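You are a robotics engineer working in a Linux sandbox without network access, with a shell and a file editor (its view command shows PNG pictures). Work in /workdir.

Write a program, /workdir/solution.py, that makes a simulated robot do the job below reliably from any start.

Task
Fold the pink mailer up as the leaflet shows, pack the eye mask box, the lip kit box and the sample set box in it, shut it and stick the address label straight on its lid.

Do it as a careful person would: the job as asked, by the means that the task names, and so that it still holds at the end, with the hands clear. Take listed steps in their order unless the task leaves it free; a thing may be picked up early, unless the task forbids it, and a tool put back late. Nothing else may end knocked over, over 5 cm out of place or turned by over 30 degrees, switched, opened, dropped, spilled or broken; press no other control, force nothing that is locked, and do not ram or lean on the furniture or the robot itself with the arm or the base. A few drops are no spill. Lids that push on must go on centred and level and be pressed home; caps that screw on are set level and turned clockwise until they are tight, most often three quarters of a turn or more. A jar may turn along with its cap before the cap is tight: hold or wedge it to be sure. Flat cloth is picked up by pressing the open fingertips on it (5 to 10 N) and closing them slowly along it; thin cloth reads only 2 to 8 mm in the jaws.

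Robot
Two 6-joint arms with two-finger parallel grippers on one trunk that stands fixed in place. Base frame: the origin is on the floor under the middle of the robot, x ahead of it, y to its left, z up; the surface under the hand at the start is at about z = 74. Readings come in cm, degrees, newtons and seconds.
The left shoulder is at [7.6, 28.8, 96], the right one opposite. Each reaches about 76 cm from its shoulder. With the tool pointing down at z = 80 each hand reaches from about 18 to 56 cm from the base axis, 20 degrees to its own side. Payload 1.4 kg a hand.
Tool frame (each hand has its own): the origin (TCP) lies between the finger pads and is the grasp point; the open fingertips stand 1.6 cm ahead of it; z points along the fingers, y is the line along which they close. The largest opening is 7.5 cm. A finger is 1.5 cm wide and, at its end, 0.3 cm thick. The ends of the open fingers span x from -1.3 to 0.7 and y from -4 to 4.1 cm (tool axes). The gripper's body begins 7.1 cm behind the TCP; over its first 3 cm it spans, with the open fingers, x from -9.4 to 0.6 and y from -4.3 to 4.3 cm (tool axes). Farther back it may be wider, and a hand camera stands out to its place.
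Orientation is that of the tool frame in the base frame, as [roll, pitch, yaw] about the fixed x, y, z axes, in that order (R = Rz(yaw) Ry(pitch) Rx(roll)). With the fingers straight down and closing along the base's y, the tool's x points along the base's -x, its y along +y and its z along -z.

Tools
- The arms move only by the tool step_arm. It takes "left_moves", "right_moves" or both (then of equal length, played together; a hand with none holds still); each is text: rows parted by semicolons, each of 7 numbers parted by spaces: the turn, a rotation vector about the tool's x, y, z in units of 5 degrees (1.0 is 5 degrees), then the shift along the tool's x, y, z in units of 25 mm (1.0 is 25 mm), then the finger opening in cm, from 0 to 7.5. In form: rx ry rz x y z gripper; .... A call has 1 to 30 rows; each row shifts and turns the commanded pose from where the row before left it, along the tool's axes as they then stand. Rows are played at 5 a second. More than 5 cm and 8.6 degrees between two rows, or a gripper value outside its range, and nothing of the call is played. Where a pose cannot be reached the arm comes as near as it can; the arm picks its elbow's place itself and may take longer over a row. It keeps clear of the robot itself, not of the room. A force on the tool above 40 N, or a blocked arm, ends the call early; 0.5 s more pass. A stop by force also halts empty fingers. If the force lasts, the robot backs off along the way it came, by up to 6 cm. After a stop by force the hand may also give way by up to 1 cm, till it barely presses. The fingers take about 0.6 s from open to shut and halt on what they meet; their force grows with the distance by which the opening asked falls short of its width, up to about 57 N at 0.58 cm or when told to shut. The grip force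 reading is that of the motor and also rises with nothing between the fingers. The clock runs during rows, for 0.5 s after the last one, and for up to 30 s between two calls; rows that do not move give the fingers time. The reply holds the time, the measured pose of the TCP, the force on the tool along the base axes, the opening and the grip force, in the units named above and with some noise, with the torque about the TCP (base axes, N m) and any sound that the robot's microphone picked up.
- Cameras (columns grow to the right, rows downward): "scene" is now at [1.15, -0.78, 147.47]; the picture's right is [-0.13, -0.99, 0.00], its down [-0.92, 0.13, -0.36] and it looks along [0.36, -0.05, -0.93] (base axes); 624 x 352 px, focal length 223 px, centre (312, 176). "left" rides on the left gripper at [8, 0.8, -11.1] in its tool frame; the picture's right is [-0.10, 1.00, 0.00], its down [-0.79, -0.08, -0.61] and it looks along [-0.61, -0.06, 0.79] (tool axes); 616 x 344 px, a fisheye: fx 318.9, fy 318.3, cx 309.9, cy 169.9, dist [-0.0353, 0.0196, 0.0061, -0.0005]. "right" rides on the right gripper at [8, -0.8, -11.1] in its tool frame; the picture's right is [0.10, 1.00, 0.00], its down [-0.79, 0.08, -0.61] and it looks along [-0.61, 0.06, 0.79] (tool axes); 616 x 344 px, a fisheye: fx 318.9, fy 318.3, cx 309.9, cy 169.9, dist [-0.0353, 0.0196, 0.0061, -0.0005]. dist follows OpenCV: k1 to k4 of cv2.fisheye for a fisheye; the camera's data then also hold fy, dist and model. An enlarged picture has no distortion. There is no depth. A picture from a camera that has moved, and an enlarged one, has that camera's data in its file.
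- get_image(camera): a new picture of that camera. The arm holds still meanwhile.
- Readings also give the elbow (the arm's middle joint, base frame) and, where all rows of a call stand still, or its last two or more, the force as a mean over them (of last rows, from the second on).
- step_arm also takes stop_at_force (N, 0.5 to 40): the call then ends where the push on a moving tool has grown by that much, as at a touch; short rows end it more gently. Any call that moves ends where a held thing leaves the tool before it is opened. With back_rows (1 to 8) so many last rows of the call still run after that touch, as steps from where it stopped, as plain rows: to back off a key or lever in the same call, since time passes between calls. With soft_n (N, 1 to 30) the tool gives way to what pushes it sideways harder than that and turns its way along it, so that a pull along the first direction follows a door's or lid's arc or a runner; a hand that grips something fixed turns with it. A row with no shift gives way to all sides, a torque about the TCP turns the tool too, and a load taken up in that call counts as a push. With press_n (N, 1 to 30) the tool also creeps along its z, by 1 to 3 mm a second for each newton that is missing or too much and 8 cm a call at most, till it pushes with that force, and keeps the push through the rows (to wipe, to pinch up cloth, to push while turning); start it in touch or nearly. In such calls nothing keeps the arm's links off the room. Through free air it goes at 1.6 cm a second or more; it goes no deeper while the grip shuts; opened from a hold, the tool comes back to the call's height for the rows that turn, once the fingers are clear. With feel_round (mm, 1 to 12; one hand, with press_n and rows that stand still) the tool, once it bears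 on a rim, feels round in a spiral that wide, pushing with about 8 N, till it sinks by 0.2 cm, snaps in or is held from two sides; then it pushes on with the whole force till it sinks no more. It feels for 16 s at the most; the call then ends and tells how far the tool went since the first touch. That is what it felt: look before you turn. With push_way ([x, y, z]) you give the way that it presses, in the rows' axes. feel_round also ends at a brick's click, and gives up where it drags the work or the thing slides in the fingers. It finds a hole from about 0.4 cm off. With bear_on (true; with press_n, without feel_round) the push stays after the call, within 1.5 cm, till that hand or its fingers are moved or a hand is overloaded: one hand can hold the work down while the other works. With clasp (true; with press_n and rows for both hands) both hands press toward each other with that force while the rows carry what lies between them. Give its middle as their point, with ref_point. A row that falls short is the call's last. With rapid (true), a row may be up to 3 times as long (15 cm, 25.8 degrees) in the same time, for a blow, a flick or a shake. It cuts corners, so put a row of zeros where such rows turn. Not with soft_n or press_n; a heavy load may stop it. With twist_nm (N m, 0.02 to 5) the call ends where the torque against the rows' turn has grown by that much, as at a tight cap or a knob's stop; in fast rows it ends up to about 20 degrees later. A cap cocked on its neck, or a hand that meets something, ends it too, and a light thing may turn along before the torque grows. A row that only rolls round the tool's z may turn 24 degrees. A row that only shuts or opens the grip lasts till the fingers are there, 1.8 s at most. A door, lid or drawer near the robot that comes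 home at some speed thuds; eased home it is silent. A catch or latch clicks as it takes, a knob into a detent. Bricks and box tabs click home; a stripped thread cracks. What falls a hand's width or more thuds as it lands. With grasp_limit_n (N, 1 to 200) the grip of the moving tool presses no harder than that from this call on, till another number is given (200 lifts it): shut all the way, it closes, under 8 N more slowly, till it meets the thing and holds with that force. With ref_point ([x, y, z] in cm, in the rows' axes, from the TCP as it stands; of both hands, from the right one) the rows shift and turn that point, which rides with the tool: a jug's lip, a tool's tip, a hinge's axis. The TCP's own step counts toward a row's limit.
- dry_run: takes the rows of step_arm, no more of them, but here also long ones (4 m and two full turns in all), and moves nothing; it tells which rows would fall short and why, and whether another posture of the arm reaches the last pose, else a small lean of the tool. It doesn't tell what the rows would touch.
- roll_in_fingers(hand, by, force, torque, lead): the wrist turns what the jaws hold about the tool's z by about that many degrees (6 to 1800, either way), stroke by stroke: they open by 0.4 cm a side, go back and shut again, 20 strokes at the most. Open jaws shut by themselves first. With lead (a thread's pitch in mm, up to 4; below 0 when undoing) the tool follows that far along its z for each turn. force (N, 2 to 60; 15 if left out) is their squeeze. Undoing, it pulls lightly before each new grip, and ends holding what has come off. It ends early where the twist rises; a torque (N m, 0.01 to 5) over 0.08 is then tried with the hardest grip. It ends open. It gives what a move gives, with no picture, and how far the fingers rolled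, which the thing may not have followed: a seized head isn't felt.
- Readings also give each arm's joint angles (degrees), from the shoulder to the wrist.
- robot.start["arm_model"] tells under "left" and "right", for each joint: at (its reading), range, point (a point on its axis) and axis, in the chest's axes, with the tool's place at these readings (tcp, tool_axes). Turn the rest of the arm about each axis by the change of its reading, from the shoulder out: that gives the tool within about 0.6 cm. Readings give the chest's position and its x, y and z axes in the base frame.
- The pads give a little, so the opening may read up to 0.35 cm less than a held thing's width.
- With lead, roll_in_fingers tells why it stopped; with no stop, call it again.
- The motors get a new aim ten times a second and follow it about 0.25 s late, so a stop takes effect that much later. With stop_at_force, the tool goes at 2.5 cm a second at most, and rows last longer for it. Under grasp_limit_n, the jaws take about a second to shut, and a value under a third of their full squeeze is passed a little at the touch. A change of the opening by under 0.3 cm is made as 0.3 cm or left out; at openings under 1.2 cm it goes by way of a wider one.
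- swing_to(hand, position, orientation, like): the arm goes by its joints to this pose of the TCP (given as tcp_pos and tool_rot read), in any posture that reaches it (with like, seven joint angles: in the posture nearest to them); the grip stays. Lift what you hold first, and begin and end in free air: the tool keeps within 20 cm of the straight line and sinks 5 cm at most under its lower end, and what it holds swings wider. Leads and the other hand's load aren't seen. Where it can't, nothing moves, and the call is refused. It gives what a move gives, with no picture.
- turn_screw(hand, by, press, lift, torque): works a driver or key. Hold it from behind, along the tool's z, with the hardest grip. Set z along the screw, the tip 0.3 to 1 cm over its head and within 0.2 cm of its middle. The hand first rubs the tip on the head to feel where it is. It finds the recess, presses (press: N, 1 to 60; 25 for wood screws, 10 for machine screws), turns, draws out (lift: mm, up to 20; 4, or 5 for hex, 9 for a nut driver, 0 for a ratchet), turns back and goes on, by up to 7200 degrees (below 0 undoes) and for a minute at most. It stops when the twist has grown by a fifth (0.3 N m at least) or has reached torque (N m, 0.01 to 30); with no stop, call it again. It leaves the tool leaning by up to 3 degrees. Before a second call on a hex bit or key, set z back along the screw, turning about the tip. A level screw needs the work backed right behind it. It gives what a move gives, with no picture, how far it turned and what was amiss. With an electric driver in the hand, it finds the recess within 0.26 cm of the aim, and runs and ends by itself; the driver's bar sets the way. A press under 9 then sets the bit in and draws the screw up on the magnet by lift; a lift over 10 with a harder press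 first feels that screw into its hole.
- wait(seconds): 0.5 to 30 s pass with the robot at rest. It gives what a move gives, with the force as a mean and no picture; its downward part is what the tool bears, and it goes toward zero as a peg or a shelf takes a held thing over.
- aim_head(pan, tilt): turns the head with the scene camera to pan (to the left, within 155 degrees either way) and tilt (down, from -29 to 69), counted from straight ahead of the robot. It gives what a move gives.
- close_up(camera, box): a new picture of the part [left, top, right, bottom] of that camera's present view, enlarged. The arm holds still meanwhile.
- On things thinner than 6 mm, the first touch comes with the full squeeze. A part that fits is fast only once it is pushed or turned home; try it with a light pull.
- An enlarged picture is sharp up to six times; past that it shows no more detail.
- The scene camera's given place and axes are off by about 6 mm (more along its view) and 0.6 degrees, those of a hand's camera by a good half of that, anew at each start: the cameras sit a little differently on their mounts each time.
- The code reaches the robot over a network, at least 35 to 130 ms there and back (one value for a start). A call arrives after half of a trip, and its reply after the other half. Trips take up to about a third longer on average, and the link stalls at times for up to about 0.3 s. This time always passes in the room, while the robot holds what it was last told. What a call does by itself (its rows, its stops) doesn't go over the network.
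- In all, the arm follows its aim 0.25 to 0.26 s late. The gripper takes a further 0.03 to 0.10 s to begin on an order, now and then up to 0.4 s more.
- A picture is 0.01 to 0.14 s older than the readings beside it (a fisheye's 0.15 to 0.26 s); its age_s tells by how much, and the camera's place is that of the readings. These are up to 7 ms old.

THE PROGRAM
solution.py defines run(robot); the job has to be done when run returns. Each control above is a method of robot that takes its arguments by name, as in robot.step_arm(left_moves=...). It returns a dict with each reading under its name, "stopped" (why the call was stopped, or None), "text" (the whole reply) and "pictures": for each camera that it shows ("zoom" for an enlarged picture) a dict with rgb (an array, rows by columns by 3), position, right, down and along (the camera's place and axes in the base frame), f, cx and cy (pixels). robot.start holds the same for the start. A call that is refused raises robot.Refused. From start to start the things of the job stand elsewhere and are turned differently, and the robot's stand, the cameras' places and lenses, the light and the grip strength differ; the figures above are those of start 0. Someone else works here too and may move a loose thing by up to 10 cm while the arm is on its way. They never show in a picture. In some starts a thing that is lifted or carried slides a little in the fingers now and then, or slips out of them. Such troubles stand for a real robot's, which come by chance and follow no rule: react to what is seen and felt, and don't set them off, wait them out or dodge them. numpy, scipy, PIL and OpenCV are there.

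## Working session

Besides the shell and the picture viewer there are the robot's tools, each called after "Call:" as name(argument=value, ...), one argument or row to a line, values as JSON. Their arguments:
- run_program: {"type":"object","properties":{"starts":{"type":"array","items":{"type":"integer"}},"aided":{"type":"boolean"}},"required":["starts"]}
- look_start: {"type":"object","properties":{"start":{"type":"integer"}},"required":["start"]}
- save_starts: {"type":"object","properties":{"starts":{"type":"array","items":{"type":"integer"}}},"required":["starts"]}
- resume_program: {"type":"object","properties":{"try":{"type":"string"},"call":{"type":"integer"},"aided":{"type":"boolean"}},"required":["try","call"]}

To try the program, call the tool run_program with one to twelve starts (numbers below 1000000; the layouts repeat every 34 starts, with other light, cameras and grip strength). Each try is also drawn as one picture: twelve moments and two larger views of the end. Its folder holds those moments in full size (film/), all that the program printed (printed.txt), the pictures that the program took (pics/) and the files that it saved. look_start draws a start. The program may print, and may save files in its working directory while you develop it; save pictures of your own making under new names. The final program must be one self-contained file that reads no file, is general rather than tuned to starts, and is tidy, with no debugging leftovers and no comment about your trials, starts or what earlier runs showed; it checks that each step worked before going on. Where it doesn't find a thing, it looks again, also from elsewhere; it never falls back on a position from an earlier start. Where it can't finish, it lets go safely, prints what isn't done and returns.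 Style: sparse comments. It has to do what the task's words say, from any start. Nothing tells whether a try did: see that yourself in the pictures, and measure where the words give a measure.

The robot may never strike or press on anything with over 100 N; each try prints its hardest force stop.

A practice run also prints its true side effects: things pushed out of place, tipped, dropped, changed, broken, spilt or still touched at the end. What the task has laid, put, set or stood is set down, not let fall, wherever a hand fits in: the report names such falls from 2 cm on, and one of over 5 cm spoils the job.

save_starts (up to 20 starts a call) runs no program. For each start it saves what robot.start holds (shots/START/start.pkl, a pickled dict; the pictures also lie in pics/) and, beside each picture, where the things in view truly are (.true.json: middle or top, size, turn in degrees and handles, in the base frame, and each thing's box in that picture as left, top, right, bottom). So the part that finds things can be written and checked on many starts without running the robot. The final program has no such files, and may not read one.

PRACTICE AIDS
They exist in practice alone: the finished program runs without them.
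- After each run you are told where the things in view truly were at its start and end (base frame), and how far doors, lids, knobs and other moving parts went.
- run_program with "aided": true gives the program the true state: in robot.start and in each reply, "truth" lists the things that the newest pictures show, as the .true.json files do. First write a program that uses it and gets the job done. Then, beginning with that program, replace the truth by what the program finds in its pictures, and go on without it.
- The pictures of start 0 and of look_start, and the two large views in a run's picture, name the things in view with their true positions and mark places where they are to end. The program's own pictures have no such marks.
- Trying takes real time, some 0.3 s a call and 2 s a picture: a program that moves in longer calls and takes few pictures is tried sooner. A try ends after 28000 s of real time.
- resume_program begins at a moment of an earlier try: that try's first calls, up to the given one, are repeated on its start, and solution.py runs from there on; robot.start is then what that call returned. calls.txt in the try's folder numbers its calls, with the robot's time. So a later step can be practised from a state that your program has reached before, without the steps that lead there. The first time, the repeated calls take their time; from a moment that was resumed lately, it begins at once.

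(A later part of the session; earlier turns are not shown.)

```bash
cd /workdir && sed -n 2100,2461p solution.py
```

```text
    def room(m):
        least = min(job.arm(side).rate(wing_way(m, side)[:3], job.fixtures()) for side in (-1, 1))
        return min(least, 2.5) - apart(m, job.m) / 10

    hold_lid(job)
    places = [Mailer.lying(x, y, yaw, job.m.angles)
              for x in (36, 37.5, 39) for y in (0, 2, 4) for yaw in (-91, -87, -83)]
    place = max([job.m, *places], key=room)
    if place is not job.m:
        carry_box(job, job.right, *place.t[:2], place.yaw, dict(lid=3), 0)
    fold_wing(job, -1)
    release(job, job.right, opening=4, back=10)
    fold_wing(job, 1)
    job.rig.call("wait", seconds=2)
    release(job, job.left, opening=4, back=9)
    job.m = job.m.bent(wingL=103)
    job.park(job.left)


def lower_lid(job):
    """Fold the tuck flap with the left hand and lower the lid by its wing till the flap is behind the front wall."""
    rig, left, right = job.rig, job.left, job.right
    job.look(dict(lid=5, tuck=2 + job.m["tuck"] / 8, wingL=8), half=24)
    lid = job.m["lid"] + 2
    m, (along, behind, _) = job.m.bent(lid=lid), job.m.R.T
    astride, hold = tuck_pose(m, lid, 118), right.goal.pushing(-behind - 2 * Z)

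    def tip(angle, force=2.4, grip=7.5):
        bent = m.bent(tuck=angle)
        point = bent.on("tuck", -3, 23.64 + np.interp(angle, (50, 114), (4.8, 4.0)), -0.1)
        R = turn(along * np.interp(angle, (0, 90), (-25, 0))) @ astride.R
        return at(point, R, grip, -1, force * bent.frame("tuck")[:, 2])

    def lowered(angle):
        hinge = m.on("lid", 0, 12.19)
        return hold.carried(Block(hinge, np.eye(3), None), Block(hinge, turn(along * (angle - lid)), None))

    rig.go(left, tip(-30, 0).back(5).freely(), tip(-30, 0))
    rig.go(left, tip(-10, 0), *map(tip, range(0, 46, 15)), speed=1)
    rig.move({left: [*map(tip, range(60, 106, 15)), tip(114, 2.4, astride.grip + 0.6)], right: [hold]}, speed=1)
    rig.go(left, astride.pushing(1.5 * behind), speed=1)
    rig.move({left: [tuck_pose(m, angle, 118).pushing(1.5 * behind) for angle in (56, 61, 66, 68)],
              right: [lowered(angle) for angle in (57, 63, 69, 73)]}, speed=0.5, spin=3, together=True)
    job.m = m.bent(lid=69, tuck=100)
    rig.go(left, left.goal.back(3), left.goal.back(6), left.rest, speed=1.5)
    job.look(dict(lid=4), half=24)
    if shows_front_rim(job):
        return True
    rig.go(right, *[lowered(angle) for angle in (66, 59, lid)], speed=1, spin=4)
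    job.m = job.m.bent(lid=lid - 2, tuck=64)
    return False


def shows_front_rim(job):
    """Whether the cut top edge of the front wall is in sight, so that the tuck flap does not lie over it."""
    m = job.m
    view = job.rig.scene_view(m(0, -3, 6), 20)
    rim = np.array([[m(u, v - 5.9, 6.37) for u in np.r_[-6:-1.9:0.25, 2:6.1:0.25]] for v in np.linspace(-0.6, 0.6, 9)])
    share = view.sample(Silhouette(view, m).dashes, view.px(rim)).mean(1).max()
    return share > 0.3


def lid_press(m, angle, force=0.0):
    """The left hand with one fingertip on the lid by its crease and the other nearer its front."""
    m, (c, s) = m.bent(lid=angle), cs(30)
    a, b, inward = m.on("lid", -4, 13.6, 0), m.on("lid", -2.3, 20.2, 0), m.frame("lid")[:, 2]
    R = tool(c * inward + s * np.cross(inward, unit(a - b)), a - b)
    return at(a, R, np.linalg.norm(a - b), 1, force * unit(inward - Z))


def lid_is_shut(job):
    """Whether the right hand's camera shows no card just above the walls."""
    rig, m = job.rig, job.m
    pose = looking_at(m(0, -2, 7), side_tool(m, 1, 55, 0), 28)
    rig.go(job.right, pose.freely(), pose)
    view = rig.hand_view(job.right)
    m = fit_mailer([view], m, 0.5, 1.5).mailer
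    above = m.t + np.mgrid[-7.5:0:0.5, -4.5:-2:0.5, 8:9.1:0.5].reshape(3, -1).T @ m.R.T
    above = above[m.first_hit(view.eye, above - 0.6 * Z)[0] < 0]
    share = (view.sample(view.red, view.px(above)[None]) > 0.25).mean() if len(above) else 0
    job.park(job.right)
    return share < 0.5


def tuck_in(job):
    """Lower the lid with its wings and tuck flap inside the walls, and press it shut."""
    rig, left, right, first = job.rig, job.left, job.right, job.m
    m = Mailer.lying(42, 7, -76, first.angles)
    rig.go(right, *[wing_pinch(first.towards(m, t), 1).moved(0.8 * Z) for t in (0, 0.5, 1)],
           *[wing_pinch(m.bent(lid=a), 1) for a in (0, 10, 20, 30, 40, 52)], speed=1.5, spin=5)
    job.m = m.bent(lid=49)
    if not any(lower_lid(job) for _ in range(3)):
        raise Failed("the tuck flap did not go in")
    m, hold = job.m, lid_press(job.m, 66)
    rig.go(left, hold.back(6).freely(), hold.back(1), lid_press(m, 66, 8), speed=1)
    loose = right.goal.moved(-0.6 * right.goal.R[:, 1]).opened(1.9)
    rig.go(right, *[loose] * 3, loose.back(5), speed=0.8)
    job.park(right)
    for seconds in (3, 20):
        rig.go(left, *[lid_press(m, angle, 8) for angle in range(int(job.m["lid"]) + 3, 97, 3)], speed=0.7, spin=3)
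        rig.call("wait", seconds=seconds)
        rig.go(left, lid_press(m, 90).back(1.5), lid_press(m, 90).back(7), left.rest, speed=2)
        job.m = m.bent(lid=90, tuck=90, wingL=100, wingR=100)
        job.look(shift=2, spin=6, half=24)
        if lid_is_shut(job) and shows_front_rim(job):
            return
        m = job.m = job.m.bent(lid=68)
        rig.go(left, lid_press(m, 68).back(6).freely(), lid_press(m, 68), speed=1)
    raise Failed("the lid did not stay shut")


def label_pose(label, lean, sense):
    """A pinch of the label's near end; the sense tells which finger is uppermost."""
    c, s = cs(lean)
    return at(label(0, Label.PINCH), tool(label.R @ V(s, c, 0), sense * label.R[:, 2]), 0)


def peel_way(label, slope, lean, sense):
    """Poses that bring one finger under the label's end, turn that up to the slope, pinch it and peel it off."""
    held = label.raised(slope, -2.2)
    pinch, wide = label_pose(held, lean, sense), np.interp(slope, (40, 70), (4, 6.5))

    def under(share, grip, gap=0.0):
        edge = label.raised(share * slope, -2.2)(0, -4.75)
        return at(edge + held.R @ V(0, 1.25, -gap), pinch.R, grip, -sense)

    near = under(0, wide, 0.9)
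    return [near.back(5).moved(3 * Z), near.back(2.5), near, under(0, wide), under(0.5, wide), under(0.9, 2), pinch,
            *[pinch.moved(label.R @ V(0, 0.15 * up, up)) for up in (2, 5, 9)]]


def label_place(m):
    return Label(m(2.0, 0.1, 6.55), m.R)


def lay_way(goal, pinch, held):
    """Poses that lay the held label on its place, far end first."""
    def hand(chord, slope):
        R, pinched = goal.R @ rx(-slope), goal.raised(chord, 4.75)(0, Label.PINCH + 0.004 * abs(slope - chord))
        return pinch.carried(held, Label(pinched - Label.PINCH * R[:, 1], R))

    hover = hand(38, 38).moved(2 * Z)
    return [hover.moved(4 * Z), hover, hand(42, 38), hand(32, 38), hand(22, 38), hand(13, 36), hand(7, 35)]


def clasp_pose(m, side, off=0.0):
    return at(m(side * (9.5 + off), 0, 3.2), side_tool(m, side, 28, 28), 0, push=-3 * side * (off == 0) * m.R[:, 0])


def plan_label(job, spare):
    """The pinch (slope, lean, sense) and the place of the mailer that leave the left hand most room, or None."""
    arm, label, fixtures = job.left, job.label, job.fixtures()
    places = [Mailer.lying(x, y, yaw, job.m.angles) for yaw in range(-70, -131, -15) for x, y in ((42, -2), (47, 0))]
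    places = [job.m] + [m for m in places
                        if arm.rate([clasp_pose(m, -1, 3).moved(7 * Z), clasp_pose(m, -1)], fixtures) > 2]

    def room(way, blocks, floor=0.2):
        least = arm.rate(way, blocks, floor=floor)
        return min(least, 2.0) if least > floor else -np.inf

    def peeling(slope, lean, sense):
        return room(peel_way(label, slope, lean, sense), job.obstacles(), spare) - abs(slope - 40) / 25

    def laying(m, lean, sense):
        way = lay_way(label_place(m), label_pose(label, lean, sense), label)
        way = [way[0], way[-1], way[-1].moved(-2.5 * m.R[:, 1])]
        return room(way, fixtures + m.blocks("lid")) - (m is not job.m) * (0.4 + apart(m, job.m) / 30)

    best = (-np.inf,)
    for lean, sense in [(sense * lean, sense) for lean in (0, 12, -12, 24, -24, 36, 48, 60, 70) for sense in (1, -1)]:
        score, slope = max((peeling(slope, lean, sense), slope) for slope in (15, 28, 40, 50, 60, 68))
        score -= (lean / 60) ** 2
        if score + 2 > best[0]:
            more, k = max((laying(m, lean, sense), k) for k, m in enumerate(places))
            best = max(best, (score + more, (slope, lean, sense), k))
    if best[0] == -np.inf:
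        return None
    return best[1], places[best[2]]


def shift_box(job, goal):
    """Slide the shut mailer to the goal between the fingertips of both hands."""
    def both(way, **options):
        job.rig.move({job.arm(side): way(side) for side in (-1, 1)}, **options)

    m = job.m
    both(lambda k: [clasp_pose(m, k, 3).moved(7 * Z).freely(), clasp_pose(m, k, 2), clasp_pose(m, k)], speed=2)
    both(lambda k: [clasp_pose(place, k) for place in drag_places(m, goal)], speed=1.5, together=True)
    job.m = goal
    both(lambda k: [clasp_pose(goal, k, 2), clasp_pose(goal, k, 3).moved(7 * Z), job.arm(k).rest])
    job.look(shift=2, spin=6, half=24)


def slide_feeder(job, shift, swing):
    """Slide and turn the feeder with both fingertips on its side, pushing no harder than it takes."""
    rig, arm, feeder = job.rig, job.left, job.label.blocks[0]
    side = -np.sign(shift @ feeder.R[:, 0])
    places = [Block(feeder.centre + t * shift, rz(t * swing) @ feeder.R, None) for t in np.linspace(0, 1, 13)]

    def way(tilt, lean):
        c, s = cs(tilt)
        R = feeder.R @ rx(-lean) @ tool(V(-side * s, 0, -c), side * Y)
        touch = at(feeder.centre + feeder.R @ V(6.3 * side, -0.5, 0), R, 5.5)
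        near = touch.moved(1.8 * side * feeder.R[:, 0])
        return [near.back(7), near, *[touch.carried(feeder, place) for place in places]]

    def room(poses):
        return min(arm.rate(poses, job.leaflet + job.m.blocks()), 1.5)

    best = max((way(tilt, lean) for tilt in (30, 20, 12) for lean in (0, 10, -10, 20, 30)), key=room)
    if room(best) < 0 or not on_table(job, places[-1].centre, 7):
        return
    rig.go(arm, best[0].freely(), best[1], speed=1.5)
    force, ahead, aside = 2.0, unit(shift), np.zeros(3)
    for pose in best[2:]:
        while force < 20:
            rig.go(arm, pose.moved(aside).pushing(force * ahead), speed=0.5)
            miss = pose.p + pose.R @ TIP - arm.tip()
            aside = np.clip(aside + 0.3 * (miss - miss @ ahead * ahead), -2.5, 2.5)
            if miss @ ahead < 0.7:
                break
            force += 1
    rig.go(arm, arm.pose, arm.pose.back(8), arm.rest)


def take_label(job, grasp, place):
    """Peel the label off its feeder: the left hand's pinch and where the label lies in it, or None if that missed."""
    rig, arm = job.rig, job.left
    if place is not job.m:
        shift_box(job, place)
    label = job.label
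    for k in range(2):
        pose = peel_way(label, *grasp)[k]
        rig.go(arm, *[pose.freely()][k:], pose, pose)
        view = rig.hand_view(arm)
        label, share = fit_label(view, label, 0.5)
        if share < 0.4 or apart(label, job.label, 8) > 3:
            rig.go(arm, pose.back(3).moved(4 * Z), arm.rest)
            return None
    way = peel_way(label, *grasp)
    rig.go(arm, *way[1:6], speed=0.8)
    rig.go(arm, *[way[6]] * 5, grasp_limit_n=20)
    carried = arm.pose.opened(0), label.raised(grasp[0], -2.2)
    rig.go(arm, *way[7:], speed=1)
    view = rig.hand_view(arm)
    left_behind, share = fit_label(view, label, 0.3)
    if share > 0.5 and apart(left_behind, label, 8) < 1.5:
        job.park(arm)
        return None
    return carried


def label_in_hand(job, pinch, held):
    """Correct the label's place in the left hand by a look from the right one. Its free end droops a little."""
    rig, m, now = job.rig, job.m, job.left.pose.opened(0)
    Q = now.R @ pinch.R.T
    expected = Label(now.p + Q @ (held.centre - pinch.p), Q @ held.R).raised(4, Label.PINCH)
    for reach, angles in product((24, 28), ((75, 15, -60), (75, 15, -30), (100, 30, -30))):
        pose = looking_at(expected.centre, ori(*angles), reach)
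        if job.right.rate([pose], job.obstacles(), job.left.aim) < 1:
            continue
        rig.go(job.right, pose.freely(), pose, pose)
        view = rig.hand_view(job.right)
        box = fit_mailer([view], m, 0.5, 1.5).mailer
        label, share = fit_label(view, expected.carried(m, box), 0.2, 3)
        if share > 0.45:
            return now, label.carried(box, m).raised(-4, Label.PINCH)
    return pinch, held


def lay_label(job, carried):
    """Lay the label on the lid, slide the left hand off it while the right one holds it, and press it on all along."""
    rig, left, right = job.rig, job.left, job.right
    job.look(half=24)
    goal = label_place(job.m)
    above = lay_way(goal, *carried)[0]
    rig.go(left, above.freely(), above, speed=2)
    for _ in range(2):
        rig.go(left, *[lay_way(goal, *carried)[1]] * 2, speed=1.5)
        carried = label_in_hand(job, *carried)
    rig.go(left, *lay_way(goal, *carried)[1:], speed=0.7)

    def dab(y):
        pose = at(goal(0.8, y), ori(job.m.yaw + 178, 32), 0)
        return [pose.moved(1.2 * Z), *[pose.pushing(-force * Z) for force in (0, 1, 3.5, 7, 7)], pose.moved(1.2 * Z)]

    over = dab(1)[0]
    rig.go(right, over.moved(5 * Z + 3 * goal.R[:, 0]).freely(), over, speed=1.5)
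    rig.go(right, *dab(1)[:-1], speed=0.6)
    rig.grip(left, 1.2)
    rig.go(left, left.goal.moved(-2.5 * goal.R[:, 1]), speed=0.6)
    rig.go(left, left.goal.moved(goal.R @ V(-1, -1.5, 1.5)), left.goal.moved(goal.R @ V(-8, -3, 6)), left.rest)
    rig.go(right, over)
    for y in (2.1, 3.2, 4.2, 0, -1.1, -2.2, -3.2, -4.2):
        rig.go(right, *dab(y), speed=0.6)
    rig.go(right, right.goal.moved(6 * Z))
    job.park(left, right)


def label_is_on(job):
    job.look(dict(lid=4), half=24)
    view = job.rig.scene_view(label_place(job.m).centre, 16)
    label, share = fit_label(view, label_place(job.m))
    if share > 0.5 and (abs(wrap(bearing(label.R[:, 0]) - job.m.yaw)) > 8 or abs(job.m.local(label.centre)[1]) > 1.5):
        raise Failed("the label does not lie straight within the lid")
    return share > 0.5


def stick_label(job):
    """Where the label points too closely at the trunk, its feeder is slid aside for the peeling and put back."""
    home, slides = None, 0
    for attempt in range(7):
        job.label = job.find("address label", find_label, job.label.centre, 30)
        job.park(job.left, job.right)
        feeder = job.label.blocks[0]
        plan = plan_label(job, (2.0 if attempt else 1.4, 1.2, 0.2)[slides])
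        if not plan and slides < 2:
            home, slides = home or feeder, slides + 1
            far = np.clip(TRUNK.half[1] + 5 - job.label.centre[1], 4, 11)
            slide_feeder(job, far * V(0.2, 1, 0), -far)
        carried = plan and take_label(job, *plan)
        if carried:
            lay_label(job, carried)
            if label_is_on(job):
                if home and np.linalg.norm(home.centre - feeder.centre) > 2.5:
                    slide_feeder(job, home.centre - feeder.centre, rotvec(home.R @ feeder.R.T)[2])
                return
    raise Failed("the label could not be taken")


def let_go(job):
    """Lower a shut hand till it touches, then open both hands and take them out of the way."""
    trouble = (Failed, job.rig.robot.Refused)
    for arm in (job.left, job.right):
        with suppress(*trouble):
            if arm.grip < PINCHED:
                job.rig.go(arm, arm.pose.opened(0).moved((TABLE + 1 - arm.tip()[2]) * Z), speed=0.5, stop_at_force=10)
        with suppress(*trouble):
            release(job, arm, opening=min(arm.opening + 2.5, 7.5))
        with suppress(*trouble):
            job.park(arm)


def run(robot):
    job = Job(robot)
    to_do = {
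        "fold the mailer": (survey, choose_places, clear_cartons, fetch_blank, crease_back_wall, raise_front_wall,
                            clamp_walls, left_side, right_side),
        "pack the boxes": (pack,),
        "shut the lid": (fold_wings, tuck_in),
        "stick on the label": (stick_label,),
    }
    try:
        for name in list(to_do):
            for step in to_do[name]:
                step(job)
            del to_do[name]
    except (Failed, robot.Refused) as reason:
        let_go(job)
        print(f"Stopped: {reason}. Not done: {', '.join(to_do)}.")
    else:
        print("The mailer is folded, packed, shut and labelled.")
```

```bash
cd /workdir && cp solution.py dev/final_122.py && md5sum solution.py
```

```text
97256fb37a2b07593a55f6cf8c222931  solution.py
```

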